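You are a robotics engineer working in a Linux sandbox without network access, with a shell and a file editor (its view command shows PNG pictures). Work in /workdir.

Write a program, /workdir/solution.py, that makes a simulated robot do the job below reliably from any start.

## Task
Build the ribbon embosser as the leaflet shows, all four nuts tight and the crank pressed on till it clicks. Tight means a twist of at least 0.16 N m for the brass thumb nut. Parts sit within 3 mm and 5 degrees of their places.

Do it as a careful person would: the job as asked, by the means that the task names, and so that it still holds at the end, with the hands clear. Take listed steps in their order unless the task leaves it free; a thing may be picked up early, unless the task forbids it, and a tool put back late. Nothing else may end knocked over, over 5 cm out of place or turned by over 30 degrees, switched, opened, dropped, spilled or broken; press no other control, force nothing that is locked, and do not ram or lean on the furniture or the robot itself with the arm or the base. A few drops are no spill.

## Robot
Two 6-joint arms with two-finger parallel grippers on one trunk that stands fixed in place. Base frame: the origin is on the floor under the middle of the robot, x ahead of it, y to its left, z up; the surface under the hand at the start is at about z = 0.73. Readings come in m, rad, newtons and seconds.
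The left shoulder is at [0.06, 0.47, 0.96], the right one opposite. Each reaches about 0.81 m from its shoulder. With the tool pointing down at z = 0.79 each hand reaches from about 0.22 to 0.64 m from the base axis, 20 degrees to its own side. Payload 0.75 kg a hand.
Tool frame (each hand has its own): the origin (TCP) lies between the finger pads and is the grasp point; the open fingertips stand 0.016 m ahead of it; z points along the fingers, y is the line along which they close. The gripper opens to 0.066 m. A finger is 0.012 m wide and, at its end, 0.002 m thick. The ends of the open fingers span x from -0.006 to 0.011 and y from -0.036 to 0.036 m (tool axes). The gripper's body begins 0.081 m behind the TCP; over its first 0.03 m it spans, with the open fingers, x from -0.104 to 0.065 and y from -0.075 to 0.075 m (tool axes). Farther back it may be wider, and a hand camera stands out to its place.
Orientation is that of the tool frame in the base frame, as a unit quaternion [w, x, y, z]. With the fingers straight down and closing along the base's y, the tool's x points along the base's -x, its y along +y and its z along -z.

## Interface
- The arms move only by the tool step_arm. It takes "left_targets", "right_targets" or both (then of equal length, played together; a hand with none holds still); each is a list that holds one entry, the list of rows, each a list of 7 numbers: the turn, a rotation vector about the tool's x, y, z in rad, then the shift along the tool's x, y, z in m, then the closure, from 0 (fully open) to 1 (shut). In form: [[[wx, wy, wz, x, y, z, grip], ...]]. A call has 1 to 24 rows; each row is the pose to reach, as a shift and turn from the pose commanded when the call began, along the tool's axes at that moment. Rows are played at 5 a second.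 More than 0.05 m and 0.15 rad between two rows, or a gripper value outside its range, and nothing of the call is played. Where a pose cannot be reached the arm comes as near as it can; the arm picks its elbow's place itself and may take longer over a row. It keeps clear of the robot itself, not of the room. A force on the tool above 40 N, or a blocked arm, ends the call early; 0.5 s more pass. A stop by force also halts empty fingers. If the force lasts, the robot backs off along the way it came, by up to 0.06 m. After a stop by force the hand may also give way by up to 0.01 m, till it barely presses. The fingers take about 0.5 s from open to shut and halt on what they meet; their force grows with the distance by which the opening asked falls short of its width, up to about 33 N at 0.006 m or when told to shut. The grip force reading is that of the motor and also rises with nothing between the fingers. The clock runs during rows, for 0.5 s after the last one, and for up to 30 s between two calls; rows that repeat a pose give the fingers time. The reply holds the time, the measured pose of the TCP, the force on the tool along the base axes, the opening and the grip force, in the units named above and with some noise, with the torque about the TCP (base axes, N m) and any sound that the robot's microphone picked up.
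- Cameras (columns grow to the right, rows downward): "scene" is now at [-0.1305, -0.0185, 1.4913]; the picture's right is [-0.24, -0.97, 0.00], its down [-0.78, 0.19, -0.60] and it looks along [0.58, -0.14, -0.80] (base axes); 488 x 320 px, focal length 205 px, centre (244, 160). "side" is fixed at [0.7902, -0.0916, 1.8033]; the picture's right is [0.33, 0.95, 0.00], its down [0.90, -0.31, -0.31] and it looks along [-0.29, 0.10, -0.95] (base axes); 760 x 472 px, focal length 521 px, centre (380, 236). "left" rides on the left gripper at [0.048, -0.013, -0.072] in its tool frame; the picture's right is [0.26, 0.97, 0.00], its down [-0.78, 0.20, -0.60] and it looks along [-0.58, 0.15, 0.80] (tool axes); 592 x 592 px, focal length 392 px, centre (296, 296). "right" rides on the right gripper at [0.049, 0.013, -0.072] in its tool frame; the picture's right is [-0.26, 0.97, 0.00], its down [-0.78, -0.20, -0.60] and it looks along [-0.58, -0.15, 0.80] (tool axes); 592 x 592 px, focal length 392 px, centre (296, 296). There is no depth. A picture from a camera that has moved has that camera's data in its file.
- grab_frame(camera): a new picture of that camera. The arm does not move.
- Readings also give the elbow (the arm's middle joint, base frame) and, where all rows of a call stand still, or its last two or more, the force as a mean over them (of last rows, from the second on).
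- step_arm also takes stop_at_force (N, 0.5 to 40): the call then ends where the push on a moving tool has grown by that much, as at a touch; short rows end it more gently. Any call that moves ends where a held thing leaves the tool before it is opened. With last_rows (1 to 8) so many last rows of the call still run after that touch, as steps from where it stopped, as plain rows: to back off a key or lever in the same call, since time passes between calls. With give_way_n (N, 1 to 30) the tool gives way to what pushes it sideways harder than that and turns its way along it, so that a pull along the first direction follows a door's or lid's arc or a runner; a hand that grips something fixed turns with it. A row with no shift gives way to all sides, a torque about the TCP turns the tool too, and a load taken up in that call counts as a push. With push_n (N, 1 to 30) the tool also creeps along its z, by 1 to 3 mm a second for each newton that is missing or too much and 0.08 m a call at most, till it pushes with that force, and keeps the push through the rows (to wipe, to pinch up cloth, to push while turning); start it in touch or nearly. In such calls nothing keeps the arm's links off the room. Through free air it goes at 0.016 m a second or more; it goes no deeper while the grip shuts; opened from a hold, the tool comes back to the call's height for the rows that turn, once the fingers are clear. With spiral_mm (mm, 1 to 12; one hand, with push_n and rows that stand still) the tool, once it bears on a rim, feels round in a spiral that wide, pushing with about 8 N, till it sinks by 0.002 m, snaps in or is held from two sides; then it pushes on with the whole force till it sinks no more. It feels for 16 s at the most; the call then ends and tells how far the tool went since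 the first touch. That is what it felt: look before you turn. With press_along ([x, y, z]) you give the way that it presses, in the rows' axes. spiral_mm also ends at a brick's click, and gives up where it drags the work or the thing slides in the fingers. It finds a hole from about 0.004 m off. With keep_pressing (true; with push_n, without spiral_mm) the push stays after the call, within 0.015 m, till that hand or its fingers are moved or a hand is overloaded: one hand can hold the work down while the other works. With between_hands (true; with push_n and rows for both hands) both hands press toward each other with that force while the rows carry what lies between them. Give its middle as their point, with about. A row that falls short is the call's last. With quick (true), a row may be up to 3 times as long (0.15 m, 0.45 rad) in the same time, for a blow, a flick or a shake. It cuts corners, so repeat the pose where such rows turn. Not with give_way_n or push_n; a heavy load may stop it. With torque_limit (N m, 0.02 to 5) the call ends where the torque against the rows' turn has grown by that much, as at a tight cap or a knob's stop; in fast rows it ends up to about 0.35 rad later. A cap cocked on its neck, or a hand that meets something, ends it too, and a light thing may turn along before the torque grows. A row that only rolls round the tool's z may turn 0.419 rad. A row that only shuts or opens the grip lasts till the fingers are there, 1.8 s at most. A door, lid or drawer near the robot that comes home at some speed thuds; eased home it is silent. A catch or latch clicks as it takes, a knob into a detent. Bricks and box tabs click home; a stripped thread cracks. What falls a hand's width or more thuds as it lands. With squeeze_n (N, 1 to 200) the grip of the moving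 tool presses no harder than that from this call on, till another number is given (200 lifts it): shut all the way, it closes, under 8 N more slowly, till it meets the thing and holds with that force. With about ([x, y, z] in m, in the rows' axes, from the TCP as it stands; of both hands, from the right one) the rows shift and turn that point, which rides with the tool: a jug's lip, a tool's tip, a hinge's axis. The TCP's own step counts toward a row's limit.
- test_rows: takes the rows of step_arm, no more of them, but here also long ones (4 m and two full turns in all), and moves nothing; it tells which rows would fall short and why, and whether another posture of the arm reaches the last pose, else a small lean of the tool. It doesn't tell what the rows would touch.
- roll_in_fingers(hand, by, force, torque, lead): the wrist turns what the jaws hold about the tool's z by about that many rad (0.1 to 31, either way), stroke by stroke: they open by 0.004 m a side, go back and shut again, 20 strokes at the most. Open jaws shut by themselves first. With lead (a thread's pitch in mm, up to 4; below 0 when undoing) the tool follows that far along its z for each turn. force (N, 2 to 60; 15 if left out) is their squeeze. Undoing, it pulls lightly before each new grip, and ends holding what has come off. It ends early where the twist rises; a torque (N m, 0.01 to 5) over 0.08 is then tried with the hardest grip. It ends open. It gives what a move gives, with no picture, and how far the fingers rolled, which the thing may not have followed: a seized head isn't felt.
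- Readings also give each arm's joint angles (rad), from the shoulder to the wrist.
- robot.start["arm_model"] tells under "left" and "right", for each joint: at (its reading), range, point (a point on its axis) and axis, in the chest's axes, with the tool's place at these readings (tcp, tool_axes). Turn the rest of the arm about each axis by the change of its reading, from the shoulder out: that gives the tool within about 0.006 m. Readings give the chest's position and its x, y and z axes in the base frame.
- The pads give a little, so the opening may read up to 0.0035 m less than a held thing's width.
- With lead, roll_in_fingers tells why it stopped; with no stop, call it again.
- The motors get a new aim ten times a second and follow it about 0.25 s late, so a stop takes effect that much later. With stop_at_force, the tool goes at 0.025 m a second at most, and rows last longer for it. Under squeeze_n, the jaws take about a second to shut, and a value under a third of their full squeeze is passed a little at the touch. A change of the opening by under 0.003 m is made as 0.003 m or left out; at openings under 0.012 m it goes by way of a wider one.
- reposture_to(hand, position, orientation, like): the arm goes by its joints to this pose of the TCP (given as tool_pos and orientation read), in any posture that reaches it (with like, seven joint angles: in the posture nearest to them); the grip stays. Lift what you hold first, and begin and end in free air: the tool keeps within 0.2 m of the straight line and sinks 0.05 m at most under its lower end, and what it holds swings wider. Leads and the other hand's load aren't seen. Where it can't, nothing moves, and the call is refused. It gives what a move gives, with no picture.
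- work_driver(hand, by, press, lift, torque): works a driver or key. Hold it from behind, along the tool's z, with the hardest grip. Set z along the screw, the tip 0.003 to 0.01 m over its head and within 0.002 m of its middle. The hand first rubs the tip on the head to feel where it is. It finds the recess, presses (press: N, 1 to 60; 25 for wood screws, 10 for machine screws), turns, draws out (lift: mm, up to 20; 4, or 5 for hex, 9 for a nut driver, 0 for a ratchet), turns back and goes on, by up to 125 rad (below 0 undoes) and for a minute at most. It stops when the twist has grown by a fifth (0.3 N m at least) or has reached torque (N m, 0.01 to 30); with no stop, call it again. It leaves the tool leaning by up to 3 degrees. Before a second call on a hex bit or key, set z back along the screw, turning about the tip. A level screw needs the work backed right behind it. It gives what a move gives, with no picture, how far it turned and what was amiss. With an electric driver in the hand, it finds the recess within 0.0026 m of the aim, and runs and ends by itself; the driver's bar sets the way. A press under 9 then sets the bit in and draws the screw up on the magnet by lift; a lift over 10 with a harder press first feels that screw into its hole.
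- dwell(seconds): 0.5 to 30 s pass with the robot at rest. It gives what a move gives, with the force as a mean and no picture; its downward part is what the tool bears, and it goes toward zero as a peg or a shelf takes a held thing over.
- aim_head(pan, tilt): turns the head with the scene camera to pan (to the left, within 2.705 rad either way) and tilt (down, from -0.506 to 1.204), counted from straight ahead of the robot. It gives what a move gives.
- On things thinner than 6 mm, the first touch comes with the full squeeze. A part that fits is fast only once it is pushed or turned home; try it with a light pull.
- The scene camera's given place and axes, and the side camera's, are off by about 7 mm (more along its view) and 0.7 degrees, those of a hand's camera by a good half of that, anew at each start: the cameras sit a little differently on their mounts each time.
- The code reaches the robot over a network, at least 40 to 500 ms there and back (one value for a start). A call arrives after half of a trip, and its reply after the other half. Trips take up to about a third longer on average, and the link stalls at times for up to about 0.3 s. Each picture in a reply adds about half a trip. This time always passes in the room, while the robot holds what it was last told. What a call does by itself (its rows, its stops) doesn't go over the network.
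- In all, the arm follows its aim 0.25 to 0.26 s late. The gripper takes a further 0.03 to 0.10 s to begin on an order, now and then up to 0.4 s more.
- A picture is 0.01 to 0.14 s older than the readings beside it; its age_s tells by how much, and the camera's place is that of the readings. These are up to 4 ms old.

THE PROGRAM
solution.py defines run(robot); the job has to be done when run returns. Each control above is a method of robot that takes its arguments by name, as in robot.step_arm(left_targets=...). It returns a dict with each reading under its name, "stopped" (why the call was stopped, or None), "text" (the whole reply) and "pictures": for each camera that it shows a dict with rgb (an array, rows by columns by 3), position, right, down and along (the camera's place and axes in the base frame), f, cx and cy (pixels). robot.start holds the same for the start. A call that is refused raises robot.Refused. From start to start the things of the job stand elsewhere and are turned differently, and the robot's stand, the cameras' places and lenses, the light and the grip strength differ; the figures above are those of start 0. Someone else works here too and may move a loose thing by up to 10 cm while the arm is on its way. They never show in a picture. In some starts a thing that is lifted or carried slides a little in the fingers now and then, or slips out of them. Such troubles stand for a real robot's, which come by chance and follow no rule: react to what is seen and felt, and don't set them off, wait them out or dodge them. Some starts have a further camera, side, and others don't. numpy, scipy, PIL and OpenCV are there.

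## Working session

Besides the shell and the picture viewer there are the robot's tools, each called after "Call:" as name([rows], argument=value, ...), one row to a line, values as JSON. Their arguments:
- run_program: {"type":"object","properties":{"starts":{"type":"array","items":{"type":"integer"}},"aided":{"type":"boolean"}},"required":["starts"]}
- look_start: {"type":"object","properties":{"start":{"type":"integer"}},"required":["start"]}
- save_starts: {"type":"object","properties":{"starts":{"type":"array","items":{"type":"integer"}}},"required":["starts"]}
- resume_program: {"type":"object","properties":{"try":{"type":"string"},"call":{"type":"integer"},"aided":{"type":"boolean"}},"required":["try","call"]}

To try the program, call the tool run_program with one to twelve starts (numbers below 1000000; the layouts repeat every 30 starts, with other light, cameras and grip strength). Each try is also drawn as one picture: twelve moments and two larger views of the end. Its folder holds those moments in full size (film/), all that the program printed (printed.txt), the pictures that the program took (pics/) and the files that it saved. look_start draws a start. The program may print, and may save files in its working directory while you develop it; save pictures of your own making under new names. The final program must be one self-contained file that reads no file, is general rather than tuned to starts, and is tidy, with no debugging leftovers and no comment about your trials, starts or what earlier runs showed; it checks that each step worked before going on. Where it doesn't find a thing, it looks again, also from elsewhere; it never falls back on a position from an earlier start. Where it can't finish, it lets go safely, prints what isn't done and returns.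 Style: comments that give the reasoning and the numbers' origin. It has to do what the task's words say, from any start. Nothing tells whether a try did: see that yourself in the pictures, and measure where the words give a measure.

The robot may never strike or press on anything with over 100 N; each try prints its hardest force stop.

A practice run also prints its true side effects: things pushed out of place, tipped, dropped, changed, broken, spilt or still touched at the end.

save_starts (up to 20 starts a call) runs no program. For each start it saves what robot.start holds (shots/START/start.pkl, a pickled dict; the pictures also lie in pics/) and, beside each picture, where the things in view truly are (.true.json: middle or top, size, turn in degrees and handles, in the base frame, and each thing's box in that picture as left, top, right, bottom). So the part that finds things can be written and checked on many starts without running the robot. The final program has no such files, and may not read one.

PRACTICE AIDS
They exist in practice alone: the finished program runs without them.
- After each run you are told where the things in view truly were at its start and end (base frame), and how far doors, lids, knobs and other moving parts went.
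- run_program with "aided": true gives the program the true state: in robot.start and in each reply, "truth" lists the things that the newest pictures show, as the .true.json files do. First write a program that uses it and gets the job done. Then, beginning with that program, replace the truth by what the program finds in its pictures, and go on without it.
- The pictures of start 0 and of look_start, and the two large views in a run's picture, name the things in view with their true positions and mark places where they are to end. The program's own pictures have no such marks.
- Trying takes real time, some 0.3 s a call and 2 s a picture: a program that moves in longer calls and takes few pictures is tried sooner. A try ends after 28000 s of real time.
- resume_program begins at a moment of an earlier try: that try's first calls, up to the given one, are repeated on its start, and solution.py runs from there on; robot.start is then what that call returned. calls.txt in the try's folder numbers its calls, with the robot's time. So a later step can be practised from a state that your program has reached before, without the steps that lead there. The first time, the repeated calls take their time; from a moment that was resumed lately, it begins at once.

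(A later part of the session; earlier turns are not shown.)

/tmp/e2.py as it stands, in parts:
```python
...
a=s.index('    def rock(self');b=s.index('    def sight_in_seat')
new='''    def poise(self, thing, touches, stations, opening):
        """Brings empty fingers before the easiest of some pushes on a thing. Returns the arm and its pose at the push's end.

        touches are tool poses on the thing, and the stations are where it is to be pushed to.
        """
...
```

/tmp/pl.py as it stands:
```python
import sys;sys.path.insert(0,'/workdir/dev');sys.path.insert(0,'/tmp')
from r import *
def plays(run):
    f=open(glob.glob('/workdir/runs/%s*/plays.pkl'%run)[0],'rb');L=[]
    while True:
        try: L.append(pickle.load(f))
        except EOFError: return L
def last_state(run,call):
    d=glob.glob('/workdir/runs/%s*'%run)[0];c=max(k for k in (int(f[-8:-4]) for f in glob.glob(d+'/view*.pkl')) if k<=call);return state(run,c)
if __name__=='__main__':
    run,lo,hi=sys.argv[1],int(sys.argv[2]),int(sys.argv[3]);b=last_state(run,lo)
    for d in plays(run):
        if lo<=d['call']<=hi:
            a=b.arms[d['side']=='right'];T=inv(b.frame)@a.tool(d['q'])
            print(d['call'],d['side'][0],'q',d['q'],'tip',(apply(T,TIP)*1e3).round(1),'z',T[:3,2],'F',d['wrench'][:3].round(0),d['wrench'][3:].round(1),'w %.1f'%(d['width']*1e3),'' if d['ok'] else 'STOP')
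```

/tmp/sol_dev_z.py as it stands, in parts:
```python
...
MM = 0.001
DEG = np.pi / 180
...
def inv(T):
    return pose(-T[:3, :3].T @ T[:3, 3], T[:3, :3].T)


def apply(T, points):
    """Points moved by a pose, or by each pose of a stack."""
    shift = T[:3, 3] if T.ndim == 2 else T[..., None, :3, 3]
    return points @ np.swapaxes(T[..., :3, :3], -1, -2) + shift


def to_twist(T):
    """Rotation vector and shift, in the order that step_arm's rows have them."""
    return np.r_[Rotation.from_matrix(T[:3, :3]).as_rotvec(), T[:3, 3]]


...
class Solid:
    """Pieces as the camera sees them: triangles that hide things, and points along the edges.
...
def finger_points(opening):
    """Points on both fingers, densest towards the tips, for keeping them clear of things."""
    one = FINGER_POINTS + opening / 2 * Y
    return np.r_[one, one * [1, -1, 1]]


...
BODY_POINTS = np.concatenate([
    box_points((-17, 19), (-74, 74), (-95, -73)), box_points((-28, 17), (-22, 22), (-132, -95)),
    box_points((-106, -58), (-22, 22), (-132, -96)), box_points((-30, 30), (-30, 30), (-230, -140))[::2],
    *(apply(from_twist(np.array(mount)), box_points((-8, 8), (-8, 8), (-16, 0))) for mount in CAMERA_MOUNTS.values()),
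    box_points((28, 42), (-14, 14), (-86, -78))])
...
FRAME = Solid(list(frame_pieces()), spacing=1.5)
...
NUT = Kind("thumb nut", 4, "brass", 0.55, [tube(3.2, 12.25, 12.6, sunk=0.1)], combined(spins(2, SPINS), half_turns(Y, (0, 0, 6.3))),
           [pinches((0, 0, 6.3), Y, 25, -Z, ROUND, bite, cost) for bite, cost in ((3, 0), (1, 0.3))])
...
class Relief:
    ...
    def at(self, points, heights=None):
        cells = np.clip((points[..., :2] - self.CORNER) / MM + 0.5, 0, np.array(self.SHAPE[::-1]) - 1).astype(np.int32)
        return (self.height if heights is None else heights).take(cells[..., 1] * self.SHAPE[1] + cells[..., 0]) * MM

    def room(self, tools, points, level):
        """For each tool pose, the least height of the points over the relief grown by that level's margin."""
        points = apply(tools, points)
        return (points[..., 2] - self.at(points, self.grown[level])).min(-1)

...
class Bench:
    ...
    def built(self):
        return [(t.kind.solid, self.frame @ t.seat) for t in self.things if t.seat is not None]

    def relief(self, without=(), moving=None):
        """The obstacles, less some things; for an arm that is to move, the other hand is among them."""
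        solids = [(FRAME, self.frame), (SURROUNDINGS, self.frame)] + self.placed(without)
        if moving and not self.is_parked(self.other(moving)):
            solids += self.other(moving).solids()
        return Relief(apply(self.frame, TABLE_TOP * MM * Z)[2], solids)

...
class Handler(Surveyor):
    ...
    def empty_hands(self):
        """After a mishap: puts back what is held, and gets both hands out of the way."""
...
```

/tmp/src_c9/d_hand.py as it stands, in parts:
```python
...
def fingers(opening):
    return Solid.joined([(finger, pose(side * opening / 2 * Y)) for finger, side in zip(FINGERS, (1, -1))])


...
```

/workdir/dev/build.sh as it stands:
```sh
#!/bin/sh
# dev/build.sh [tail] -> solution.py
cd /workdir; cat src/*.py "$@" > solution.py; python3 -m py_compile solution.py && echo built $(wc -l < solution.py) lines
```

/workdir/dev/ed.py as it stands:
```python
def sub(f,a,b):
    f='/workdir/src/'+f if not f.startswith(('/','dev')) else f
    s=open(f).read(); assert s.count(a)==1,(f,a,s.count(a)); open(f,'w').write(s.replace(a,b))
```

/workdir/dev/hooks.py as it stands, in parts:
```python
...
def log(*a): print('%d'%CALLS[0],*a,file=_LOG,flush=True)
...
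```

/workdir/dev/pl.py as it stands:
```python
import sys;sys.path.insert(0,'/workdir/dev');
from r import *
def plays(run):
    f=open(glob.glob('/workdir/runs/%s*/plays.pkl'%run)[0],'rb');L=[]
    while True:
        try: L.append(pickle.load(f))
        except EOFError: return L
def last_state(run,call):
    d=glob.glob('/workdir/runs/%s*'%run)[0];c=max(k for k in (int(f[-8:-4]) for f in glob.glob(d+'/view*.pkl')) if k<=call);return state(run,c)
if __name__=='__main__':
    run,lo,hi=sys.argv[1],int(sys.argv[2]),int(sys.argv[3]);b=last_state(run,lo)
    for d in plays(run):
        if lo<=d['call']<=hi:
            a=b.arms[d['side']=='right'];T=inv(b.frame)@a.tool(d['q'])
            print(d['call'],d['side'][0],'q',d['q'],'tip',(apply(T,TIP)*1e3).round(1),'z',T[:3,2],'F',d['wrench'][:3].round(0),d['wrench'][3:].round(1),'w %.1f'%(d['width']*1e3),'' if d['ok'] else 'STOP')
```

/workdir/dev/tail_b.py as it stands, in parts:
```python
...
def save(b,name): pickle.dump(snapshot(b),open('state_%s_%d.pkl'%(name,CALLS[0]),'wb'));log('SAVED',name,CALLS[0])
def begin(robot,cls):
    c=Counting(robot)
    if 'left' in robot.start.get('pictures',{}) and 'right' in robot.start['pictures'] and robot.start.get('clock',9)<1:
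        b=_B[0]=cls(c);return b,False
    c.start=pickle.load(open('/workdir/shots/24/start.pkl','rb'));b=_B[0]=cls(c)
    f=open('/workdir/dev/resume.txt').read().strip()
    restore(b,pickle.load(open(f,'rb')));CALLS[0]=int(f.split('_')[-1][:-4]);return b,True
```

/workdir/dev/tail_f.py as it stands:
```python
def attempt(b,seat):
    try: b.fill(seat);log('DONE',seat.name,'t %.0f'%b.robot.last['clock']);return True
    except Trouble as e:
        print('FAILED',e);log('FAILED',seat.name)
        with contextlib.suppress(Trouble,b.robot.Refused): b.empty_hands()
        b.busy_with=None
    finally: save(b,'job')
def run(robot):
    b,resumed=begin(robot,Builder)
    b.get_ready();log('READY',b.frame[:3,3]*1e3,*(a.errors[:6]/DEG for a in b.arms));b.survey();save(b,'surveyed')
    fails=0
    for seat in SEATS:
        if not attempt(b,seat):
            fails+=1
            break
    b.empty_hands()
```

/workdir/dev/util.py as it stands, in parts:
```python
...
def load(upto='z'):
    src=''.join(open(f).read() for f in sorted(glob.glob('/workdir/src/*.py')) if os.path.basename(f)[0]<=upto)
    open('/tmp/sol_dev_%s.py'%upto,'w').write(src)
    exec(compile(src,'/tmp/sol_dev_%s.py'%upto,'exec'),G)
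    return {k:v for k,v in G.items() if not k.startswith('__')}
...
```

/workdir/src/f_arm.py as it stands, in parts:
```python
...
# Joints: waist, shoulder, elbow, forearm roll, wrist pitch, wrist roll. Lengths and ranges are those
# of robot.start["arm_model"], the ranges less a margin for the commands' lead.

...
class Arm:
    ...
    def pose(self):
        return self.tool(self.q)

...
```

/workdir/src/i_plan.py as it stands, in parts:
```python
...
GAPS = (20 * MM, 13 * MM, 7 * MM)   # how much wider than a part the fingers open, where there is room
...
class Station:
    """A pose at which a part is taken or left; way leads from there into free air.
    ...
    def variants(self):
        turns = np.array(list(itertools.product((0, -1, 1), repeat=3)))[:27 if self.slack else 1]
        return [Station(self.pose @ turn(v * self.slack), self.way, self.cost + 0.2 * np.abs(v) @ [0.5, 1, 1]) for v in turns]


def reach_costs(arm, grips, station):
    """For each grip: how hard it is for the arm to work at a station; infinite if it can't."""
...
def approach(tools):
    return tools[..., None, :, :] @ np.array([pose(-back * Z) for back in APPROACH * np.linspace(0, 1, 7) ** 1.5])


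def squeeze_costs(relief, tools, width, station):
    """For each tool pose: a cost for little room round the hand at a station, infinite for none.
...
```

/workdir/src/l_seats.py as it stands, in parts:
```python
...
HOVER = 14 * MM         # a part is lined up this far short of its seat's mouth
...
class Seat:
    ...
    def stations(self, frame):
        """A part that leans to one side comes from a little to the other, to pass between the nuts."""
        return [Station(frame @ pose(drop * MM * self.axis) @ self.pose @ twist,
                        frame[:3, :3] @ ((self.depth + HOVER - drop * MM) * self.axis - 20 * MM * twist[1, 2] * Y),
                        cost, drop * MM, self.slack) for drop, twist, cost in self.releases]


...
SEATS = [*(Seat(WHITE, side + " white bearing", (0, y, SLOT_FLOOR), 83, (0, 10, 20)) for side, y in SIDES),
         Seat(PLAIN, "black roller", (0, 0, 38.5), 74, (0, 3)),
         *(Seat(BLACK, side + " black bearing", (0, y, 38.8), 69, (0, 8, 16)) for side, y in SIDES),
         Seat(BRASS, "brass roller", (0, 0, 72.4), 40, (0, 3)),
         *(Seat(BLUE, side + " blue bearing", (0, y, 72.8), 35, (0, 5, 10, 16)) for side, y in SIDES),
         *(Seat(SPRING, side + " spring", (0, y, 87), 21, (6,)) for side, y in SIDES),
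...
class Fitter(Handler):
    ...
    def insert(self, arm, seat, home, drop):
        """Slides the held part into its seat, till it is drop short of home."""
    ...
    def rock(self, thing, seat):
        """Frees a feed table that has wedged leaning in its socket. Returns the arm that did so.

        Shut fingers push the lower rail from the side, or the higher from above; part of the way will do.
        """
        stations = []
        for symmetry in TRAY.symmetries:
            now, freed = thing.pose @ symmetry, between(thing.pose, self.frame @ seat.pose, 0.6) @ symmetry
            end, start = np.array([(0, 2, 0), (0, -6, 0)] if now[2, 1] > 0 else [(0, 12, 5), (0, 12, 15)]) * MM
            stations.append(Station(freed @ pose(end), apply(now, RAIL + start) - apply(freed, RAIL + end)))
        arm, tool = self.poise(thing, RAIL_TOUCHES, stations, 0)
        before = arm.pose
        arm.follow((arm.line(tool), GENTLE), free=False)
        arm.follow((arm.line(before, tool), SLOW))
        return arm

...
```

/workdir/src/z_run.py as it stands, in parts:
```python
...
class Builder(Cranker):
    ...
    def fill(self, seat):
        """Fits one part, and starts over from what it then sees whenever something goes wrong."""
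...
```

```bash
cd /workdir; export OMP_NUM_THREADS=1; cat > /tmp/t7.py <<'EOF'
import sys;sys.path.insert(0,'/workdir/dev')
from pl import *
b=last_state('034_start330',1001);a=b.arms[1];goals=SEATS[16].stations(b.frame);k=a.held[0].kind
rel=b.relief();grips=k.symmetries@inv(a.held[1])
print([ (t.kind.name,) for t in b.things if t.seat is None])
for gi,g in enumerate(goals):
  for v in g.variants():
    rc=reach_costs(a,grips,v)
    if np.isfinite(rc).any():
        P=apply(pose(v.way)@v.pose,k.points);r=P[:,2]-rel.at(P,rel.grown[0]);
        print(gi,to_twist(inv(g.pose)@v.pose)[:3]/DEG,rc,'room %.1f'%(r.min()*1e3),apply(inv(b.frame),P[r.argmin()])*1e3,squeeze_costs(rel,v.pose@grips[[rc.argmin()]],k.widths[378],v))
EOF
python3 /tmp/t7.py | head -70
```

```text
[('crank',), ('feed table',), ('feed table',)]
0 [ 0.  0. -2.] [2.42  inf] room 11.3 [56.36  3.92 36.38] [inf]
0 [ 0. -2.  0.] [2.25  inf] room 11.6 [56.18  4.31 36.72] [inf]
0 [ 0. -2. -2.] [0.87  inf] room 11.6 [56.4   3.96 36.74] [inf]
0 [-2. -2. -0.] [3.91  inf] room 11.4 [56.16  4.29 36.49] [inf]
0 [-2. -2. -2.] [1.69  inf] room 11.4 [56.38  3.93 36.52] [inf]
0 [ 2. -0. -0.] [3.32  inf] room 11.5 [56.17  4.29 36.6 ] [inf]
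0 [ 2. -0. -2.] [1.37  inf] room 11.5 [56.39  3.94 36.6 ] [inf]
0 [ 2. -2.  0.] [1.33  inf] room 11.8 [56.2   4.33 36.95] [inf]
0 [ 2. -2. -2.] [0.48  inf] room 11.8 [56.41  3.97 36.96] [inf]
0 [ 2. -2.  2.] [3.29  inf] room 11.8 [55.96  4.67 36.94] [inf]
0 [ 2.  2. -2.] [3.42  inf] room 11.1 [56.35  3.91 36.25] [inf]
1 [0. 0. 0.] [1.36  inf] room 10.7 [56.14 -9.25 35.85] [inf]
1 [ 0. -0. -2.] [0.62  inf] room 10.7 [55.74 -9.6  35.85] [inf]
1 [0. 0. 2.] [2.93  inf] room 10.7 [56.54 -8.89 35.84] [inf]
1 [ 0. -2.  0.] [0.66  inf] room 11.1 [56.18 -9.28 36.2 ] [inf]
1 [-0. -2. -2.] [0.38  inf] room 11.1 [55.77 -9.63 36.2 ] [inf]
1 [ 0. -2.  2.] [1.44  inf] room 11.1 [56.57 -8.92 36.2 ] [inf]
1 [ 0.  2. -0.] [2.85  inf] room 10.4 [56.1  -9.21 35.5 ] [inf]
1 [ 0.  2. -2.] [1.31  inf] room 10.4 [55.7  -9.56 35.51] [inf]
1 [-2.  0.  0.] [1.54  inf] room 11.1 [56.19 -9.28 36.25] [inf]
1 [-2. -0. -2.] [0.65  inf] room 11.1 [55.78 -9.63 36.26] [inf]
1 [-2. -2.  0.] [0.67  inf] room 11.5 [56.21 -9.31 36.6 ] [inf]
1 [-2. -2. -2.] [0.36  inf] room 11.5 [55.81 -9.66 36.6 ] [inf]
1 [-2. -2.  2.] [1.55  inf] room 11.5 [56.6  -8.95 36.59] [inf]
1 [-2.  2. -2.] [1.56  inf] room 10.8 [55.75 -9.6  35.92] [inf]
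1 [ 2. -0.  0.] [1.32  inf] room 10.3 [56.1  -9.2  35.45] [inf]
1 [ 2. -0. -2.] [0.63  inf] room 10.3 [55.7  -9.55 35.45] [inf]
1 [ 2. -0.  2.] [2.74  inf] room 10.3 [56.5  -8.84 35.45] [inf]
1 [ 2. -2.  0.] [0.7 inf] room 10.7 [56.14 -9.24 35.8 ] [inf]
1 [ 2. -2. -2.] [0.41  inf] room 10.7 [55.73 -9.59 35.79] [inf]
1 [ 2. -2.  2.] [1.45  inf] room 10.7 [56.53 -8.88 35.81] [inf]
1 [2. 2. 0.] [2.56  inf] room 10.0 [56.05 -9.16 35.11] [inf]
1 [ 2.  2. -2.] [1.21  inf] room 10.0 [55.65 -9.5  35.11] [inf]
2 [ 0. -2. -2.] [3.75  inf] room 10.7 [37.06 11.37 35.79] [inf]
2 [ 2. -2.  0.] [4.38  inf] room 11.3 [56.2   2.48 36.39] [inf]
2 [ 2. -2. -2.] [1.86  inf] room 11.3 [56.41  2.13 36.43] [inf]
3 [0. 0. 0.] [1.7 inf] room 9.7 [56.14 -7.29 34.87] [inf]
3 [ 0.  0. -2.] [0.88  inf] room 9.7 [55.74 -7.64 34.85] [inf]
3 [ 0. -2.  0.] [0.96  inf] room 10.1 [56.18 -7.36 35.21] [inf]
3 [ 0. -2. -2.] [0.53  inf] room 10.1 [55.77 -7.7  35.18] [inf]
3 [-0. -2.  2.] [1.83  inf] room 10.1 [56.57 -7.   35.25] [inf]
3 [ 0.  2. -2.] [1.59  inf] room 9.4 [55.7  -7.57 34.51] [inf]
3 [-2.  0. -0.] [1.6 inf] room 10.1 [56.19 -7.36 35.26] [inf]
3 [-2.  0. -2.] [0.8 inf] room 10.1 [55.78 -7.71 35.24] [inf]
3 [-2. -2.  0.] [0.85  inf] room 10.5 [56.21 -7.42 35.61] [inf]
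3 [-2. -2. -2.] [0.47  inf] room 10.5 [55.81 -7.77 35.58] [inf]
3 [-2. -2.  2.] [1.68  inf] room 10.5 [56.6  -7.06 35.64] [inf]
3 [-2.  2. -2.] [1.55  inf] room 9.8 [55.75 -7.65 34.91] [inf]
3 [ 2.  0. -0.] [1.88  inf] room 9.4 [56.1  -7.21 34.48] [inf]
3 [ 2. -0. -2.] [1.01  inf] room 9.3 [55.7  -7.55 34.45] [inf]
3 [ 2. -2.  0.] [1.13  inf] room 9.7 [56.14 -7.28 34.82] [inf]
3 [ 2. -2. -2.] [0.62  inf] room 9.7 [55.73 -7.63 34.78] [inf]
3 [ 2. -2.  2.] [2.08  inf] room 9.7 [56.53 -6.92 34.86] [inf]
3 [ 2.  2. -2.] [1.72  inf] room 9.0 [55.65 -7.48 34.11] [inf]
5 [0. 0. 0.] [2.68  inf] room 8.8 [56.14 -5.28 33.92] [inf]
5 [-0. -0. -2.] [1.56  inf] room 8.7 [55.74 -5.62 33.86] [inf]
5 [-0. -2.  0.] [1.72  inf] room 9.1 [56.18 -5.38 34.25] [inf]
5 [-0. -2. -2.] [0.98  inf] room 9.1 [55.77 -5.72 34.19] [inf]
5 [-0. -2.  2.] [2.9 inf] room 9.2 [56.57 -5.02 34.32] [inf]
5 [-0.  2. -2.] [2.49  inf] room 8.4 [55.7  -5.53 33.53] [inf]
5 [-2.  0.  0.] [2.33  inf] room 9.2 [56.19 -5.38 34.3 ] [inf]
5 [-2.  0. -2.] [1.31  inf] room 9.1 [55.78 -5.73 34.25] [inf]
5 [-2. -2.  0.] [1.41  inf] room 9.5 [56.21 -5.48 34.64] [inf]
5 [-2. -2. -2.] [0.78  inf] room 9.5 [55.81 -5.82 34.59] [inf]
5 [-2. -2.  2.] [2.48  inf] room 9.6 [56.6  -5.12 34.7 ] [inf]
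5 [-2.  2. -2.] [2.21  inf] room 8.8 [55.75 -5.64 33.92] [inf]
5 [ 2.  0. -2.] [1.89  inf] room 8.3 [55.7  -5.51 33.47] [inf]
5 [ 2. -2.  0.] [2.12  inf] room 8.7 [56.14 -5.27 33.87] [inf]
5 [ 2. -2. -2.] [1.25  inf] room 8.7 [55.73 -5.61 33.8 ] [inf]
```

```bash
cd /workdir; export OMP_NUM_THREADS=1; python3 - <<'EOF'
import sys;sys.path.insert(0,'dev')
from ed import sub
sub('l_seats.py','''        """A part that leans to one side comes from a little to the other, to pass between the nuts."""
        return [Station(frame @ pose(drop * MM * self.axis) @ self.pose @ twist,
                        frame[:3, :3] @ ((self.depth + HOVER - drop * MM) * self.axis - 20 * MM * twist[1, 2] * Y),
                        cost, drop * MM, self.slack) for drop, twist, cost in self.releases]
''','''        stations = []
        for drop, twist, cost in self.releases:
            # A part that leans to one side comes from a little to the other and from farther out, to get past the nuts.
            aside = 13 * MM * abs(twist[1, 2]) * np.sign(twist[:3, 2]) * [1, -1, 0]
            way = frame[:3, :3] @ ((self.depth + HOVER - drop * MM) * self.axis + aside)
            stations.append(Station(frame @ pose(drop * MM * self.axis) @ self.pose @ twist, way, cost, drop * MM, self.slack))
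        return stations
''')
EOF
dev/build.sh dev/hooks.py dev/tail_b.py dev/tail_f.py; python3 /tmp/t7.py | grep -v "\[inf\]$" | head -30; python3 /tmp/t6.py | head -12;  (python3 dev/t_tab.py 0 22 27 35 66 103 &  python3 dev/t_tab.py 137 170 206 238 249; wait)
```

```text
built 2536 lines
[('crank',), ('feed table',), ('feed table',)]
0 [562.  -3.] 13s R g378 goal5 clear 3.7 10.2 strain 0.49 q2 1.19 q3 0.89 | R g61 goal0 clear 16.8 22.6 strain 0.01 q2 0.79 q3 1.63
137 [554.  -4.] 13s R g378 goal5 clear 3.7 10.2 strain 0.12 q2 1.16 q3 0.97 | R g363> L g356 goal0 clear 8.0 21.9 strain 0.00 q2 0.84 q3 1.50
170 [514. -47.] 2s R g384 goal1 clear 10.7 17.0 strain 0.08 q2 1.15 q3 0.83 | R g353 goal1 clear 8.0 22.5 strain 0.00 q2 0.71 q3 1.80
206 [457.  -4.] 2s R g384 goal1 clear 10.7 17.0 strain 0.00 q2 1.00 q3 1.14 | R g300 goal1 clear 7.8 23.5 strain 0.00 q2 0.70 q3 1.80
238 [561. -98.] 11s R g406 goal1 clear 6.8 10.1 strain 0.00 q2 1.11 q3 0.89 | R g422 goal5 clear 34.0 42.9 strain 0.00 q2 1.10 q3 0.80
22 [558.  50.] 17s R g350> L g331 goal4 clear 2.5 18.3 strain 0.00 q2 1.12 q3 1.01 | R g311 goal0 clear 28.8 60.2 strain 0.01 q2 0.86 q3 1.52
249 [466. -44.] 3s R g267 goal1 clear 8.1 23.5 strain 0.00 q2 0.95 q3 1.33 | R g288 goal1 clear 28.9 63.8 strain 0.03 q2 0.60 q3 2.16
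27 [ 557. -150.] 9s R g406 goal1 clear 6.8 10.1 strain 0.00 q2 1.04 q3 1.05 | R g349 goal0 clear 15.0 21.6 strain 0.00 q2 0.59 q3 1.89
35 [457.  -4.] 2s R g356 goal0 clear 6.0 7.5 strain 0.00 q2 1.05 q3 0.90 | R g353 goal1 clear 8.0 22.5 strain 0.00 q2 0.66 q3 1.90
66 [460.  -2.] 1s R g384 goal1 clear 10.7 17.0 strain 0.00 q2 1.00 q3 1.13 | R g353 goal1 clear 8.0 22.5 strain 0.00 q2 0.66 q3 1.89
103 [560. -46.] 8s R g405 goal5 clear 4.9 19.1 strain 0.26 q2 1.17 q3 0.92 | R g342 goal1 clear 15.3 54.1 strain 0.00 q2 0.74 q3 1.84Traceback (most recent call last):
  File "/tmp/t6.py", line 4, in <module>
    s,T=destination(a,b.relief(),goals,k.widths[378]);print(goals.index(s));tool=pose(s.way)@T@inv(a.held[1]);q=a.joints(tool);print(a.q,q,tool[:3,2])
                                                            ~~~~~~~~~~~^^^
ValueError: None is not in list
```

```bash
cd /workdir; export OMP_NUM_THREADS=1; cat > /tmp/t7.py <<'EOF'
import sys;sys.path.insert(0,'/workdir/dev')
from pl import *
b=last_state('034_start330',1001);a=b.arms[1];goals=SEATS[16].stations(b.frame);k=a.held[0].kind
rel=b.relief();grips=k.symmetries@inv(a.held[1]);w=k.widths[378]
print('slip',to_twist(inv(k.grips[378,0])@grips[0])*[57,57,57,1e3,1e3,1e3],to_twist(inv(k.grips[378,1])@grips[0])*[57,57,57,1e3,1e3,1e3])
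for gi,g in enumerate(goals):
  if gi not in(3,5): continue
  for v in g.variants():
    rc=reach_costs(a,grips,v)
    if np.isfinite(rc).any():
        tool=v.pose@grips[rc.argmin()];s=''
        for way in (v.way,v.way*[0,0,1]):
            loaded=np.array([pose(share * way) for share in np.linspace(0, 1, 8) ** 1.5]) @ tool
            s+=' | ld %.0f body %.0f part %.0f'%(rel.room(loaded,finger_points(w+.003),0).min()*1e3,rel.room(loaded,BODY_POINTS,1).min()*1e3,rel.room(pose(way)@v.pose,k.points,0)*1e3)
        P=apply(approach(tool),finger_points(w+GAPS[2])).reshape(-1,3);r=P[:,2]-rel.at(P,rel.grown[0])
        print(gi,to_twist(inv(g.pose)@v.pose)[:3]/DEG,rc.min().round(2),'appr %.0f body %.0f'%(r.min()*1e3,rel.room(approach(tool),BODY_POINTS,1).min()*1e3),apply(inv(b.frame),P[r.argmin()])*1e3,s)
EOF
python3 /tmp/t7.py | head -70
```

```text
slip [ 0.14  0.06  0.    0.21 -0.    1.51] [  31.67 -137.03  110.81   36.71   53.46   57.32]
3 [0. 0. 0.] 1.7 appr -44 body -6 [ 32.62 -72.6   88.93]  | ld -44 body -6 part 10 | ld -44 body -6 part 9
3 [ 0.  0. -2.] 0.88 appr -49 body 5 [ 37.12 -66.19  83.88]  | ld -48 body 2 part 10 | ld -48 body 5 part 9
3 [ 0. -2.  0.] 0.96 appr -51 body 3 [ 37.09 -63.5   81.48]  | ld -53 body -4 part 10 | ld -53 body 3 part 10
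3 [ 0. -2. -2.] 0.53 appr -53 body 5 [ 37.41 -61.07  79.71]  | ld -53 body 4 part 10 | ld -53 body 5 part 10
3 [-0. -2.  2.] 1.83 appr -45 body -2 [ 31.7  -73.24  88.1 ]  | ld -46 body -2 part 10 | ld -46 body -2 part 10
3 [ 0.  2. -2.] 1.59 appr -43 body -4 [ 33.6  -71.98  89.73]  | ld -43 body -4 part 9 | ld -43 body -4 part 9
3 [-2.  0. -0.] 1.6 appr -45 body -3 [ 37.21 -66.3   88.  ]  | ld -43 body -3 part 10 | ld -43 body -3 part 10
3 [-2.  0. -2.] 0.8 appr -46 body 3 [ 37.35 -63.87  86.14]  | ld -46 body -7 part 10 | ld -46 body 3 part 10
3 [-2. -2.  0.] 0.85 appr -49 body -3 [ 37.23 -61.25  83.64]  | ld -51 body -3 part 10 | ld -51 body -3 part 10
3 [-2. -2. -2.] 0.47 appr -51 body 1 [ 37.6  -58.89  81.8 ]  | ld -50 body 1 part 10 | ld -50 body 1 part 10
3 [-2. -2.  2.] 1.68 appr -45 body -5 [ 36.23 -66.82  87.37]  | ld -47 body -5 part 10 | ld -47 body -5 part 10
3 [-2.  2. -2.] 1.55 appr -40 body -0 [ 33.88 -69.48  92.18]  | ld -42 body -1 part 10 | ld -42 body -0 part 10
3 [ 2.  0. -0.] 1.88 appr -39 body -2 [ 34.34 -70.55  93.47]  | ld -40 body -2 part 9 | ld -40 body -2 part 9
3 [ 2. -0. -2.] 1.01 appr -46 body 10 [ 30.38 -74.25  86.76]  | ld -55 body 1 part 9 | ld -55 body 10 part 9
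3 [ 2. -2.  0.] 1.13 appr -53 body 8 [ 36.93 -65.67  79.24]  | ld -52 body -1 part 10 | ld -41 body 8 part 9
3 [ 2. -2. -2.] 0.62 appr -55 body 10 [ 37.22 -63.19  77.55]  | ld -55 body 2 part 10 | ld -55 body 10 part 9
3 [ 2. -2.  2.] 2.08 appr -40 body -5 [ 33.09 -71.15  92.71]  | ld -42 body -5 part 9 | ld -42 body -5 part 9
3 [ 2.  2. -2.] 1.72 appr -38 body -7 [ 35.64 -69.98  94.19]  | ld -39 body -7 part 9 | ld -39 body -7 part 9
5 [0. 0. 0.] 2.68 appr -36 body 3 [ 32.63 -72.92  96.61]  | ld -15 body -3 part 8 | ld 25 body 3 part -56
5 [-0. -0. -2.] 1.56 appr -36 body 5 [ 30.97 -72.15  97.01]  | ld -37 body 2 part 8 | ld -37 body 5 part 8
5 [-0. -2.  0.] 1.72 appr -41 body 9 [ 37.56 -62.83  91.45]  | ld -43 body 4 part 8 | ld -43 body 9 part 8
5 [-0. -2. -2.] 0.98 appr -58 body 4 [ 37.41 -66.3   74.15]  | ld -58 body 4 part 8 | ld -58 body 4 part 8
5 [-0. -2.  2.] 2.9 appr -37 body 1 [ 30.96 -73.55  95.72]  | ld -38 body 1 part 8 | ld 25 body 1 part -57
5 [-0.  2. -2.] 2.49 appr -22 body -5 [ 34.35 -72.33  97.42]  | ld 24 body -5 part 8 | ld 24 body -5 part 8
5 [-2.  0.  0.] 2.33 appr -40 body -4 [ 32.26 -73.2   92.94]  | ld -35 body -4 part 9 | ld -35 body -4 part 9
5 [-2.  0. -2.] 1.31 appr -40 body 8 [ 32.99 -71.3   92.55]  | ld -42 body -4 part 9 | ld -42 body 8 part 9
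5 [-2. -2.  0.] 1.41 appr -41 body 6 [ 31.54 -71.87  91.74]  | ld -43 body 3 part 9 | ld -43 body 6 part 9
5 [-2. -2. -2.] 0.78 appr -56 body 7 [ 37.6  -64.3   76.42]  | ld -56 body 7 part 9 | ld -56 body 7 part 9
5 [-2. -2.  2.] 2.48 appr -41 body 4 [ 30.84 -73.83  92.05]  | ld -39 body -4 part 9 | ld -36 body 4 part 9
5 [-2.  2. -2.] 2.21 appr -33 body -2 [ 34.61 -69.56  99.87]  | ld -35 body -2 part 8 | ld -35 body -2 part 8
5 [ 2.  0. -2.] 1.89 appr 22 body 5 [ 63.79 -46.78  33.36]  | ld -6 body 3 part 8 | ld 23 body 5 part -57
5 [ 2. -2.  0.] 2.12 appr -43 body 4 [ 37.43 -65.35  89.23]  | ld -46 body 0 part 8 | ld -46 body 4 part -58
5 [ 2. -2. -2.] 1.25 appr -44 body 5 [ 36.38 -64.21  88.84]  | ld -46 body 3 part 8 | ld -46 body 5 part -58
5 [ 2.  2. -2.] 2.87 appr 21 body 3 [ 64.8  -46.61  32.72]  | ld 23 body -3 part 7 | ld 23 body 3 part -57
```

```bash
cd /workdir; export OMP_NUM_THREADS=1; cat src/d_hand.py; cat > /tmp/t7.py <<'EOF'
import sys;sys.path.insert(0,'/workdir/dev')
from pl import *
b=last_state('034_start330',1001);a=b.arms[1];goals=SEATS[16].stations(b.frame);k=a.held[0].kind
t0=time.time();rel=b.relief();print(time.time()-t0);grips=k.symmetries@inv(a.held[1]);w=k.widths[378]
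def fine(S,T): return apply(T,Solid([S.triangles] ,spacing=1).points) if 0 else apply(T,S.points)
tree=cKDTree(np.concatenate([fine(S,U) for S,U in [(FRAME,b.frame)]+b.built()]))
print(len(NUT.solid.points),len(FRAME.points),len(finger_points(w)),len(fingers(w).points))
for gi,g in enumerate(goals):
  if gi not in(1,3,5): continue
  for v in g.variants():
    v.way=v.way*[0,0,1]
    rc=reach_costs(a,grips,v)
    if np.isfinite(rc).any():
        tool=v.pose@grips[rc.argmin()];s=''
        loaded=np.array([pose(share * v.way) for share in np.linspace(0, 1, 8) ** 1.5]) @ tool
        d=lambda path,P: tree.query(apply(path,P).reshape(-1,3))[0].min()*1e3
        print(gi,to_twist(inv(g.pose)@v.pose)[:3]/DEG,rc.min().round(2),'appr %.1f loaded %.1f body %.1f %.1f'%(d(approach(tool),fingers(w+.007).points),d(loaded,fingers(w+.002).points),d(approach(tool),BODY_POINTS),d(loaded,BODY_POINTS)))
EOF
python3 /tmp/t7.py | head -70
```

```text
# ---------------------------------------------------------------- the hand
# Sizes in mm in the tool frame, measured on the hand cameras' own pictures of the hands.

FULL_OPENING = 66 * MM
EMPTY = 0.6 * MM                        # shut fingers that read less than this hold nothing
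TIP = np.array([3.2, 0, 16.1]) * MM     # middle of the line in which the shut fingertips meet
TAPER = 0.1                             # the inner faces draw apart towards the palm: only the tips pinch


def finger_pieces():
    """The finger on the +y side when shut: two struts that meet in the tip, a bulge and a foot."""
    def ring(x0, x1, z):
        back = 16.1 - z
        inner, outer = TAPER * back, 2.2 + 0.42 * min(back, 57.6)
        return [(x0, inner, z), (x1, inner, z), (x1, outer, z), (x0, outer, z)]

    front, rear = (lambda z: 8.1 + 0.2 * (16.1 - z)), (lambda z: -1.7 - 0.363 * (16.1 - z))
    arc = np.linspace(-88, 88, 12) * DEG
    return [loft([ring(front(z) - 9.8, front(z), z) for z in (-41.5, 16.1)]),
            loft([ring(rear(z), rear(z) + 10, z) for z in (-63.5, -41.5, 16.1)]),
            loft([ring(13.9, 14.9 + 10.2 * np.cos(a), -48.5 + 10.2 * np.sin(a)) for a in arc]),
            loft([ring(-19, 17.8, z) for z in (-76.5, -55.3)])]


FINGERS = [Solid([piece * [1, side, 1] for piece in finger_pieces()]) for side in (1, -1)]


def fingers(opening):
    return Solid.joined([(finger, pose(side * opening / 2 * Y)) for finger, side in zip(FINGERS, (1, -1))])


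def thinned(points, cell):
    """One point of each cube of that size."""
    return points[np.unique(np.floor(points / cell), axis=0, return_index=True)[1]]


def box_points(*ranges):
    """Points 12 mm or less apart on the faces of a box."""
    axes = [np.linspace(lo, hi, int(np.ceil((hi - lo) / 12)) + 1) for lo, hi in ranges]
    points = np.array(list(itertools.product(*axes)))
    return points[((points == points.min(0)) | (points == points.max(0))).any(1)] * MM


def finger_points(opening):
    """Points on both fingers, densest towards the tips, for keeping them clear of things."""
    one = FINGER_POINTS + opening / 2 * Y
    return np.r_[one, one * [1, -1, 1]]


FINGER_POINTS = np.r_[thinned(FINGERS[0].points[FINGERS[0].points[:, 2] > 0], 3 * MM),
                      thinned(FINGERS[0].points[FINGERS[0].points[:, 2] <= 0], 7 * MM)]
# The cameras' poses in the tool frame (twists), the mean over many calibrations.
CAMERA_MOUNTS = {"left": (-0.54339, -0.41818, 1.264, 0.04828, -0.01286, -0.07364),
                 "right": (-0.44767, -0.58243, 1.75926, 0.04822, 0.01273, -0.07284)}
# Slide rail, motor, a depth camera, the wrist, and either hand's own camera with its bracket.
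BODY_POINTS = np.concatenate([
    box_points((-17, 19), (-74, 74), (-95, -73)), box_points((-28, 17), (-22, 22), (-132, -95)),
    box_points((-106, -58), (-22, 22), (-132, -96)), box_points((-30, 30), (-30, 30), (-230, -140))[::2],
    *(apply(from_twist(np.array(mount)), box_points((-8, 8), (-8, 8), (-16, 0))) for mount in CAMERA_MOUNTS.values()),
    box_points((28, 42), (-14, 14), (-86, -78))])
BODY = Solid([block(86, 74, -132, -70, (-20, 0)), block(40, 40, -240, -132)], spacing=20)      # as the other hand shuns it
0.04441690444946289
888 4576 326 2326
1 [0. 0. 0.] 1.36 appr 0.3 loaded 0.3 body 5.6 5.6
1 [ 0. -0. -2.] 0.62 appr 0.2 loaded 0.1 body 4.4 4.1
1 [0. 0. 2.] 2.93 appr 0.3 loaded 0.1 body 6.2 6.2
1 [ 0. -2.  0.] 0.66 appr 0.1 loaded 0.1 body 4.4 4.4
1 [-0. -2. -2.] 0.38 appr 0.1 loaded 0.1 body 3.4 3.4
1 [ 0. -2.  2.] 1.44 appr 0.2 loaded 0.1 body 5.6 5.6
1 [ 0.  2. -0.] 2.85 appr 0.2 loaded 0.1 body 5.7 5.7
1 [ 0.  2. -2.] 1.31 appr 0.2 loaded 0.1 body 4.6 4.4
1 [-2.  0.  0.] 1.54 appr 0.3 loaded 0.1 body 3.1 2.9
1 [-2. -0. -2.] 0.65 appr 0.1 loaded 0.0 body 1.0 1.0
1 [-2. -2.  0.] 0.67 appr 0.2 loaded 0.1 body 3.9 2.8
1 [-2. -2. -2.] 0.36 appr 0.1 loaded 0.1 body 2.5 1.1
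1 [-2. -2.  2.] 1.55 appr 0.1 loaded 0.1 body 4.3 4.3
1 [-2.  2. -2.] 1.56 appr 0.3 loaded 0.1 body 1.5 1.5
1 [ 2. -0.  0.] 1.32 appr 0.3 loaded 0.2 body 6.3 6.3
1 [ 2. -0. -2.] 0.63 appr 0.2 loaded 0.1 body 6.7 6.7
1 [ 2. -0.  2.] 2.74 appr 0.2 loaded 0.2 body 5.9 5.9
1 [ 2. -2.  0.] 0.7 appr 0.1 loaded 0.2 body 7.0 7.0
1 [ 2. -2. -2.] 0.41 appr 0.1 loaded 0.1 body 6.7 6.7
1 [ 2. -2.  2.] 1.45 appr 0.1 loaded 0.2 body 5.9 5.9
1 [2. 2. 0.] 2.56 appr 0.2 loaded 0.1 body 6.3 6.3
1 [ 2.  2. -2.] 1.21 appr 0.4 loaded 0.2 body 5.8 5.8
3 [0. 0. 0.] 1.7 appr 0.3 loaded 0.2 body 5.9 5.9
3 [ 0.  0. -2.] 0.88 appr 0.2 loaded 0.1 body 7.1 7.1
3 [ 0. -2.  0.] 0.96 appr 0.2 loaded 0.1 body 7.0 7.0
3 [ 0. -2. -2.] 0.53 appr 0.1 loaded 0.2 body 8.5 8.5
3 [-0. -2.  2.] 1.83 appr 0.5 loaded 0.2 body 6.9 6.9
3 [ 0.  2. -2.] 1.59 appr 0.4 loaded 0.1 body 6.0 6.0
3 [-2.  0. -0.] 1.6 appr 0.2 loaded 0.2 body 6.0 6.0
3 [-2.  0. -2.] 0.8 appr 0.1 loaded 0.2 body 6.8 6.8
3 [-2. -2.  0.] 0.85 appr 0.3 loaded 0.1 body 6.9 6.9
3 [-2. -2. -2.] 0.47 appr 0.1 loaded 0.2 body 8.0 8.0
3 [-2. -2.  2.] 1.68 appr 0.3 loaded 0.3 body 5.7 5.7
3 [-2.  2. -2.] 1.55 appr 0.3 loaded 0.2 body 6.1 6.1
3 [ 2.  0. -0.] 1.88 appr 0.2 loaded 0.2 body 7.1 7.1
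3 [ 2. -0. -2.] 1.01 appr 0.4 loaded 0.2 body 7.6 7.6
3 [ 2. -2.  0.] 1.13 appr 0.1 loaded 0.2 body 8.4 8.4
3 [ 2. -2. -2.] 0.62 appr 0.5 loaded 0.1 body 9.7 9.7
3 [ 2. -2.  2.] 2.08 appr 0.3 loaded 0.1 body 6.6 6.6
3 [ 2.  2. -2.] 1.72 appr 0.3 loaded 0.1 body 6.3 6.3
5 [0. 0. 0.] 2.68 appr 1.4 loaded 0.9 body 7.2 7.2
5 [-0. -0. -2.] 1.56 appr 0.2 loaded 0.4 body 8.1 8.1
5 [-0. -2.  0.] 1.72 appr 0.4 loaded 0.3 body 8.8 8.8
5 [-0. -2. -2.] 0.98 appr 0.4 loaded 0.2 body 10.1 10.1
5 [-0. -2.  2.] 2.9 appr 1.1 loaded 0.6 body 8.5 8.4
5 [-0.  2. -2.] 2.49 appr 2.2 loaded 1.6 body 6.6 6.6
5 [-2.  0.  0.] 2.33 appr 0.7 loaded 0.1 body 6.5 6.5
5 [-2.  0. -2.] 1.31 appr 0.2 loaded 0.2 body 8.0 8.0
5 [-2. -2.  0.] 1.41 appr 0.2 loaded 0.1 body 7.9 7.9
5 [-2. -2. -2.] 0.78 appr 0.4 loaded 0.2 body 9.8 9.8
5 [-2. -2.  2.] 2.48 appr 0.9 loaded 0.3 body 7.0 7.0
5 [-2.  2. -2.] 2.21 appr 0.9 loaded 0.2 body 7.0 7.0
5 [ 2.  0. -2.] 1.89 appr 2.4 loaded 1.8 body 9.2 9.2
5 [ 2. -2.  0.] 2.12 appr 2.4 loaded 1.7 body 8.8 8.8
5 [ 2. -2. -2.] 1.25 appr 0.8 loaded 0.2 body 10.0 10.0
5 [ 2.  2. -2.] 2.87 appr 4.2 loaded 3.7 body 7.6 7.6
```

```bash
cd /workdir; export OMP_NUM_THREADS=1; python3 - <<'EOF'
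import sys;sys.path.insert(0,'dev')
from ed import sub
sub('l_seats.py','''            # A part that leans to one side comes from a little to the other and from farther out, to get past the nuts.
            aside = 13 * MM * abs(twist[1, 2]) * np.sign(twist[:3, 2]) * [1, -1, 0]
''','''            # A table that leans to one side comes from farther out and a little to the other, to get past the nuts.
            aside = abs(twist[1, 2]) * np.sign(twist[:3, 2]) * [25 * MM, -6 * MM, 0]
''')
import pickle
s=pickle.load(open('shots/24/start.pkl','rb'));print(s['arm_model']['right']['range'])
EOF
dev/build.sh dev/hooks.py dev/tail_b.py dev/tail_f.py; python3 /tmp/t6.py | head -21; cat dev/t_all.py; python3 - <<'EOF'
import json,glob,collections
D={}
for f in glob.glob('/workdir/shots/*/pics/*.true.json')+glob.glob('/workdir/shots/*/*.true.json'):
    n=int(f.split('/')[3]);j=json.load(open(f));L=j if isinstance(j,list) else j.get('things',[])
    for t in L:
        if 'frame' in t['name']: D[n]=(t['centre'][:2],t['yaw'])
for n in sorted(D,key=lambda n:(n%30,n)): print(n%30,n,D[n])
EOF
```

```text
[[-3.05433, 3.05433], [-1.81514, 1.22173], [0.0, 0.0], [0.03491, 3.10669], [-3.05433, 3.05433], [-1.8326, 2.19911], [-3.05433, 3.05433]]
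built 2536 lines
5
[-0.16  0.91  1.29  0.99  1.08 -0.71] [ 0.45  1.2   0.79  1.32  0.81 -0.18] [ 0.22  0.89 -0.4 ]
hover room fingers 45.7 part 7.5 body 11.6
in 0 0 0 strain 0.7 False 45.7 7.5 11.6
in 0 0 0.14 strain 0.7 True 45.7 7.5 11.6
in 0 0 0.25 strain 0.7 True 45.7 7.5 11.6
in 0.03 0 0 strain 0.0 False 47.1 -63.7 25.0
in 0.03 0 0.14 strain 0.0 True 47.1 -63.7 25.0
in 0.03 0 0.25 strain 0.0 True 47.1 -63.7 25.0
in 0.07 0 0 strain 0.0 False 47.1 -78.7 25.0
in 0.07 0 0.14 strain 0.0 True 47.1 -78.7 25.0
in 0.07 0 0.25 strain 0.0 True 47.1 -78.7 25.0
in 0 0.04 0 strain 0.0 False 49.3 11.1 15.3
in 0 0.04 0.14 strain 0.0 True 49.3 11.1 15.3
in 0 0.04 0.25 strain 0.0 True 49.3 11.1 15.3
in 0 0.08 0 strain 0.0 False 49.5 11.3 15.4
in 0 0.08 0.14 strain 0.0 True 49.5 11.3 15.4
in 0 0.08 0.25 strain 0.0 True 49.5 11.3 15.4
in 0.02 0.05 0 strain 0.0 False 49.4 -41.0 27.3
in 0.02 0.05 0.14 strain 0.0 True 49.4 -41.0 27.3
in 0.02 0.05 0.25 strain 0.0 True 49.4 -41.0 27.3
# offline planning of all seats from surveyed poses
import sys;sys.path.insert(0,'/workdir/dev')
from util import *
globals().update(load('z'))
class R: pass
def mk(n):
    r=R();r.start=pickle.load(open('/workdir/shots/%d/start.pkl'%(n%30),'rb'));b=Builder(r)
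    b.frame,th=pickle.load(open('/workdir/dev/found%d.pkl'%n,'rb'));b.things=[Thing(KINDS[k],T) for k,T in th];return b
if __name__=='__main__':
  for n in map(int,sys.argv[1:]):
    b=mk(n);out=[];t0=time.time()
    for seat in SEATS:
        goals=seat.stations(b.frame);s=seat.kind.name[:3]+':'
        for hop in range(5):
            try: t,a,g,sy,st=b.choose(seat.kind,goals)
            except Trouble: s+='FAIL';t=b.loose(seat.kind)[0] if b.loose(seat.kind) else None;break
            tool=t.pose@t.kind.grips[g,sy];s+='%s%d'%(a.side[0].upper(),np.arccos(min(1,-tool[2,2]))/DEG)
            if st in goals: s+='g%d'%goals.index(st) if goals.index(st) else '';break
            a.held=t,inv(t.kind.grips[g,sy]);a.width=t.kind.widths[g];t.pose=destination(a,b.relief(),[st],a.width)[1];a.held=None;s+='>'
        if t: t.seat=seat.pose
        if seat.kind is NUT and t:
            a,tools=best_stroke(b.arms,b.relief([t]),b.frame@seat.pose);s+='[%s%.0f/%d]'%(a.side[0],np.arccos(-tools[0][2,2])/DEG,5*len(tools)-5)
        out.append(s)
    print(n,(b.frame[:2,3]*1e3).round(),'%.0fs'%(time.time()-t0),' '.join(out),flush=True)
```

```bash
cd /workdir; grep -H READY runs/03[1-4]*/log.txt | awk '{print $1,$3,$4,$5,$6}' | sed 's/runs.//;s/.log.txt:[0-9]*//' ; ls runs/034_start330 | grep state; ls runs/034_start357 | grep state; cat > dev/tail_y.py <<'EOF'
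def attempt(b,seat):
    try: b.fill(seat);log('DONE',seat.name,'t %.0f'%b.robot.last['clock']);return True
    except Trouble as e:
        print('FAILED',e);log('FAILED',seat.name)
        with contextlib.suppress(Trouble,b.robot.Refused): b.empty_hands()
        b.busy_with=None
    finally: save(b,'job')
def run(robot):
    global ATTEMPTS
    ATTEMPTS=3
    b,resumed=begin(robot,Builder)
    done=sum(t.seat is not None for t in b.things)
    for seat in SEATS[done:done+NSEATS]:
        if not attempt(b,seat): break
    b.empty_hands()
NSEATS=1
EOF
echo /workdir/runs/034_start357/state_job_261.pkl > dev/resume.txt; dev/build.sh dev/hooks.py dev/tail_b.py dev/tail_y.py
```

```text
031_start300 [560.65 -3.25 740.87] [-0.45
031_start302 [510.66 -11.64 739.26] [
031_start305 [457.01 -3.61 738.91] [-1.23
031_start306 [459.07 -2.81 741.61] [-2.48
031_start313 [559.83 -46.9 739.7 ]
031_start317 [554.32 -4.9 740.76] [
031_start320 [513.95 -47.84 740.09] [
031_start322 [557.77 50.26 740.81] [
031_start326 [456.6 -2.74 740.32] [
031_start327 [ 556.39 -148.28 738.89]
034_start330 [560.42 -3. 740.93] [-0.53
034_start352 [559.36 49.64 740.26] [
034_start357 [ 556.09 -148.73 738.75]
state_job_100.pkl
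state_job_1134.pkl
state_job_143.pkl
state_job_199.pkl
state_job_227.pkl
state_job_272.pkl
state_job_302.pkl
state_job_327.pkl
state_job_369.pkl
state_job_406.pkl
state_job_444.pkl
state_job_485.pkl
state_job_511.pkl
state_job_636.pkl
state_job_758.pkl
state_job_876.pkl
state_job_991.pkl
state_surveyed_74.pkl
state_job_116.pkl
state_job_162.pkl
state_job_208.pkl
state_job_234.pkl
state_job_261.pkl
state_job_393.pkl
state_surveyed_74.pkl
built 2536 lines
```

Call:
resume_program(try="034_start357", call=261)

```text
start 357: the program crashed; ended at 721 s after 57 calls; force stops 5, the hardest at 40 N; side effects: em die is still touched; picture: runs/035_start357/film.png
truly, at the start (base frame, m): white lower bearing middle [0.578, 0.168, 0.746], turned 66.0 degrees; black middle bearing middle [0.35, 0.087, 0.756], turned 110.0 degrees; blue upper bearing middle [0.44, -0.319, 0.752], turned -73.0 degrees; red buffer spring middle [0.504, 0.055, 0.749], turned 40.0 degrees; bridge bar middle [0.461, -0.071, 0.744], turned 4.0 degrees; feed table middle [0.672, -0.529, 0.748], turned -178.0 degrees; white lower bearing middle [0.497, 0.143, 0.746], turned -122.0 degrees; black middle bearing middle [0.389, -0.127, 0.756], turned 103.0 degrees; blue upper bearing middle [0.442, 0.122, 0.752], turned -139.0 degrees; red buffer spring middle [0.493, -0.439, 0.749], turned 8.0 degrees; bridge bar middle [0.383, -0.024, 0.744], turned -45.0 degrees; feed table middle [0.657, -0.383, 0.764], turned 7.0 degrees; black plain roller middle [0.551, 0.062, 0.756], turned 0.0 degrees; brass pattern roller middle [0.636, 0.051, 0.756], turned 0.0 degrees; brass thumb nut middle [0.353, -0.273, 0.745], turned -176.0 degrees; brass thumb nut middle [0.352, -0.378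, 0.745], turned 169.0 degrees
truly, at the end (base frame, m): white lower bearing middle [0.558, -0.211, 0.772], turned -90.0 degrees; black middle bearing middle [0.558, -0.212, 0.796], turned 90.0 degrees; blue upper bearing middle [0.44, -0.319, 0.752], turned -73.0 degrees; red buffer spring middle [0.504, 0.055, 0.749], turned 40.0 degrees; bridge bar middle [0.461, -0.071, 0.744], turned 4.0 degrees; feed table middle [0.672, -0.529, 0.748], turned -178.0 degrees; white lower bearing middle [0.558, -0.087, 0.772], turned -90.0 degrees; black middle bearing middle [0.558, -0.088, 0.796], turned 90.0 degrees; blue upper bearing middle [0.386, 0.122, 0.752], turned -133.0 degrees; red buffer spring middle [0.493, -0.439, 0.749], turned 8.0 degrees; bridge bar middle [0.383, -0.024, 0.744], turned -45.0 degrees; feed table middle [0.657, -0.383, 0.764], turned 6.0 degrees; black plain roller middle [0.558, -0.15, 0.778], turned 0.0 degrees; brass pattern roller middle [0.659, 0.034, 0.796], turned -3.0 degrees; brass thumb nut middle [0.353, -0.273, 0.745], turned -176.0 degrees; brass thumb nut middle [0.352, -0.378, 0.745], turned 169.0 degrees
brass roller: the left arm: stopped in row 7 (left hand): the force on the tool passed its limit at 40 N (the readings are from after the stop); the commanded pose is now the measured one
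brass roller: the left arm: stopped in row 24 (left hand): the force on the tool passed its limit at 40 N (the readings are from after the stop); the commanded pose is now the measured one
brass roller: the left arm: stopped in row 7 (left hand): the force on the tool passed its limit at 40 N (the readings are from after the stop); the commanded pose is now the measured one
FAILED the brass roller can't be fitted
Traceback (most recent call last):
  File "solution.py", line 2535, in run
    b.empty_hands()
    ~~~~~~~~~~~~~^^
  File "solution.py", line 1830, in empty_hands
    self.put_back(arm)
    ~~~~~~~~~~~~~^^^^^
  File "solution.py", line 1786, in put_back
    self.travel(arm, arm.joints(pose(lift_off(thing.kind, thing.pose).way) @ arm.taken_at))
    ~~~~~~~~~~~^^^^^^^^^^^^^^^^^^^^^^^^^^^^^^^^^^^^^^^^^^^^^^^^^^^^^^^^^^^^^^^^^^^^^^^^^^^^
  File "solution.py", line 1080, in travel
    arm.follow(out, free=False)
    ~~~~~~~~~~^^^^^^^^^^^^^^^^^
  File "solution.py", line 873, in follow
    self.play(commands + commands[-1:] * (len(commands) > 2), **options)
    ~~~~~~~~~^^^^^^^^^^^^^^^^^^^^^^^^^^^^^^^^^^^^^^^^^^^^^^^^^^^^^^^^^^^
  File "solution.py", line 2467, in play
    try: _play(s,c,**k);r=True
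         ~~~~~^^^^^^^^^
  File "solution.py", line 831, in play
    raise Stopped("the %s arm: %s" % (self.side, self.reply["stopped"] or "out of reach"))
<run_path>.Stopped: the left arm: stopped in row 5 (left hand): the force on the tool passed its limit at 40 N (the readings are from after the stop); the commanded pose is now the measured one
```

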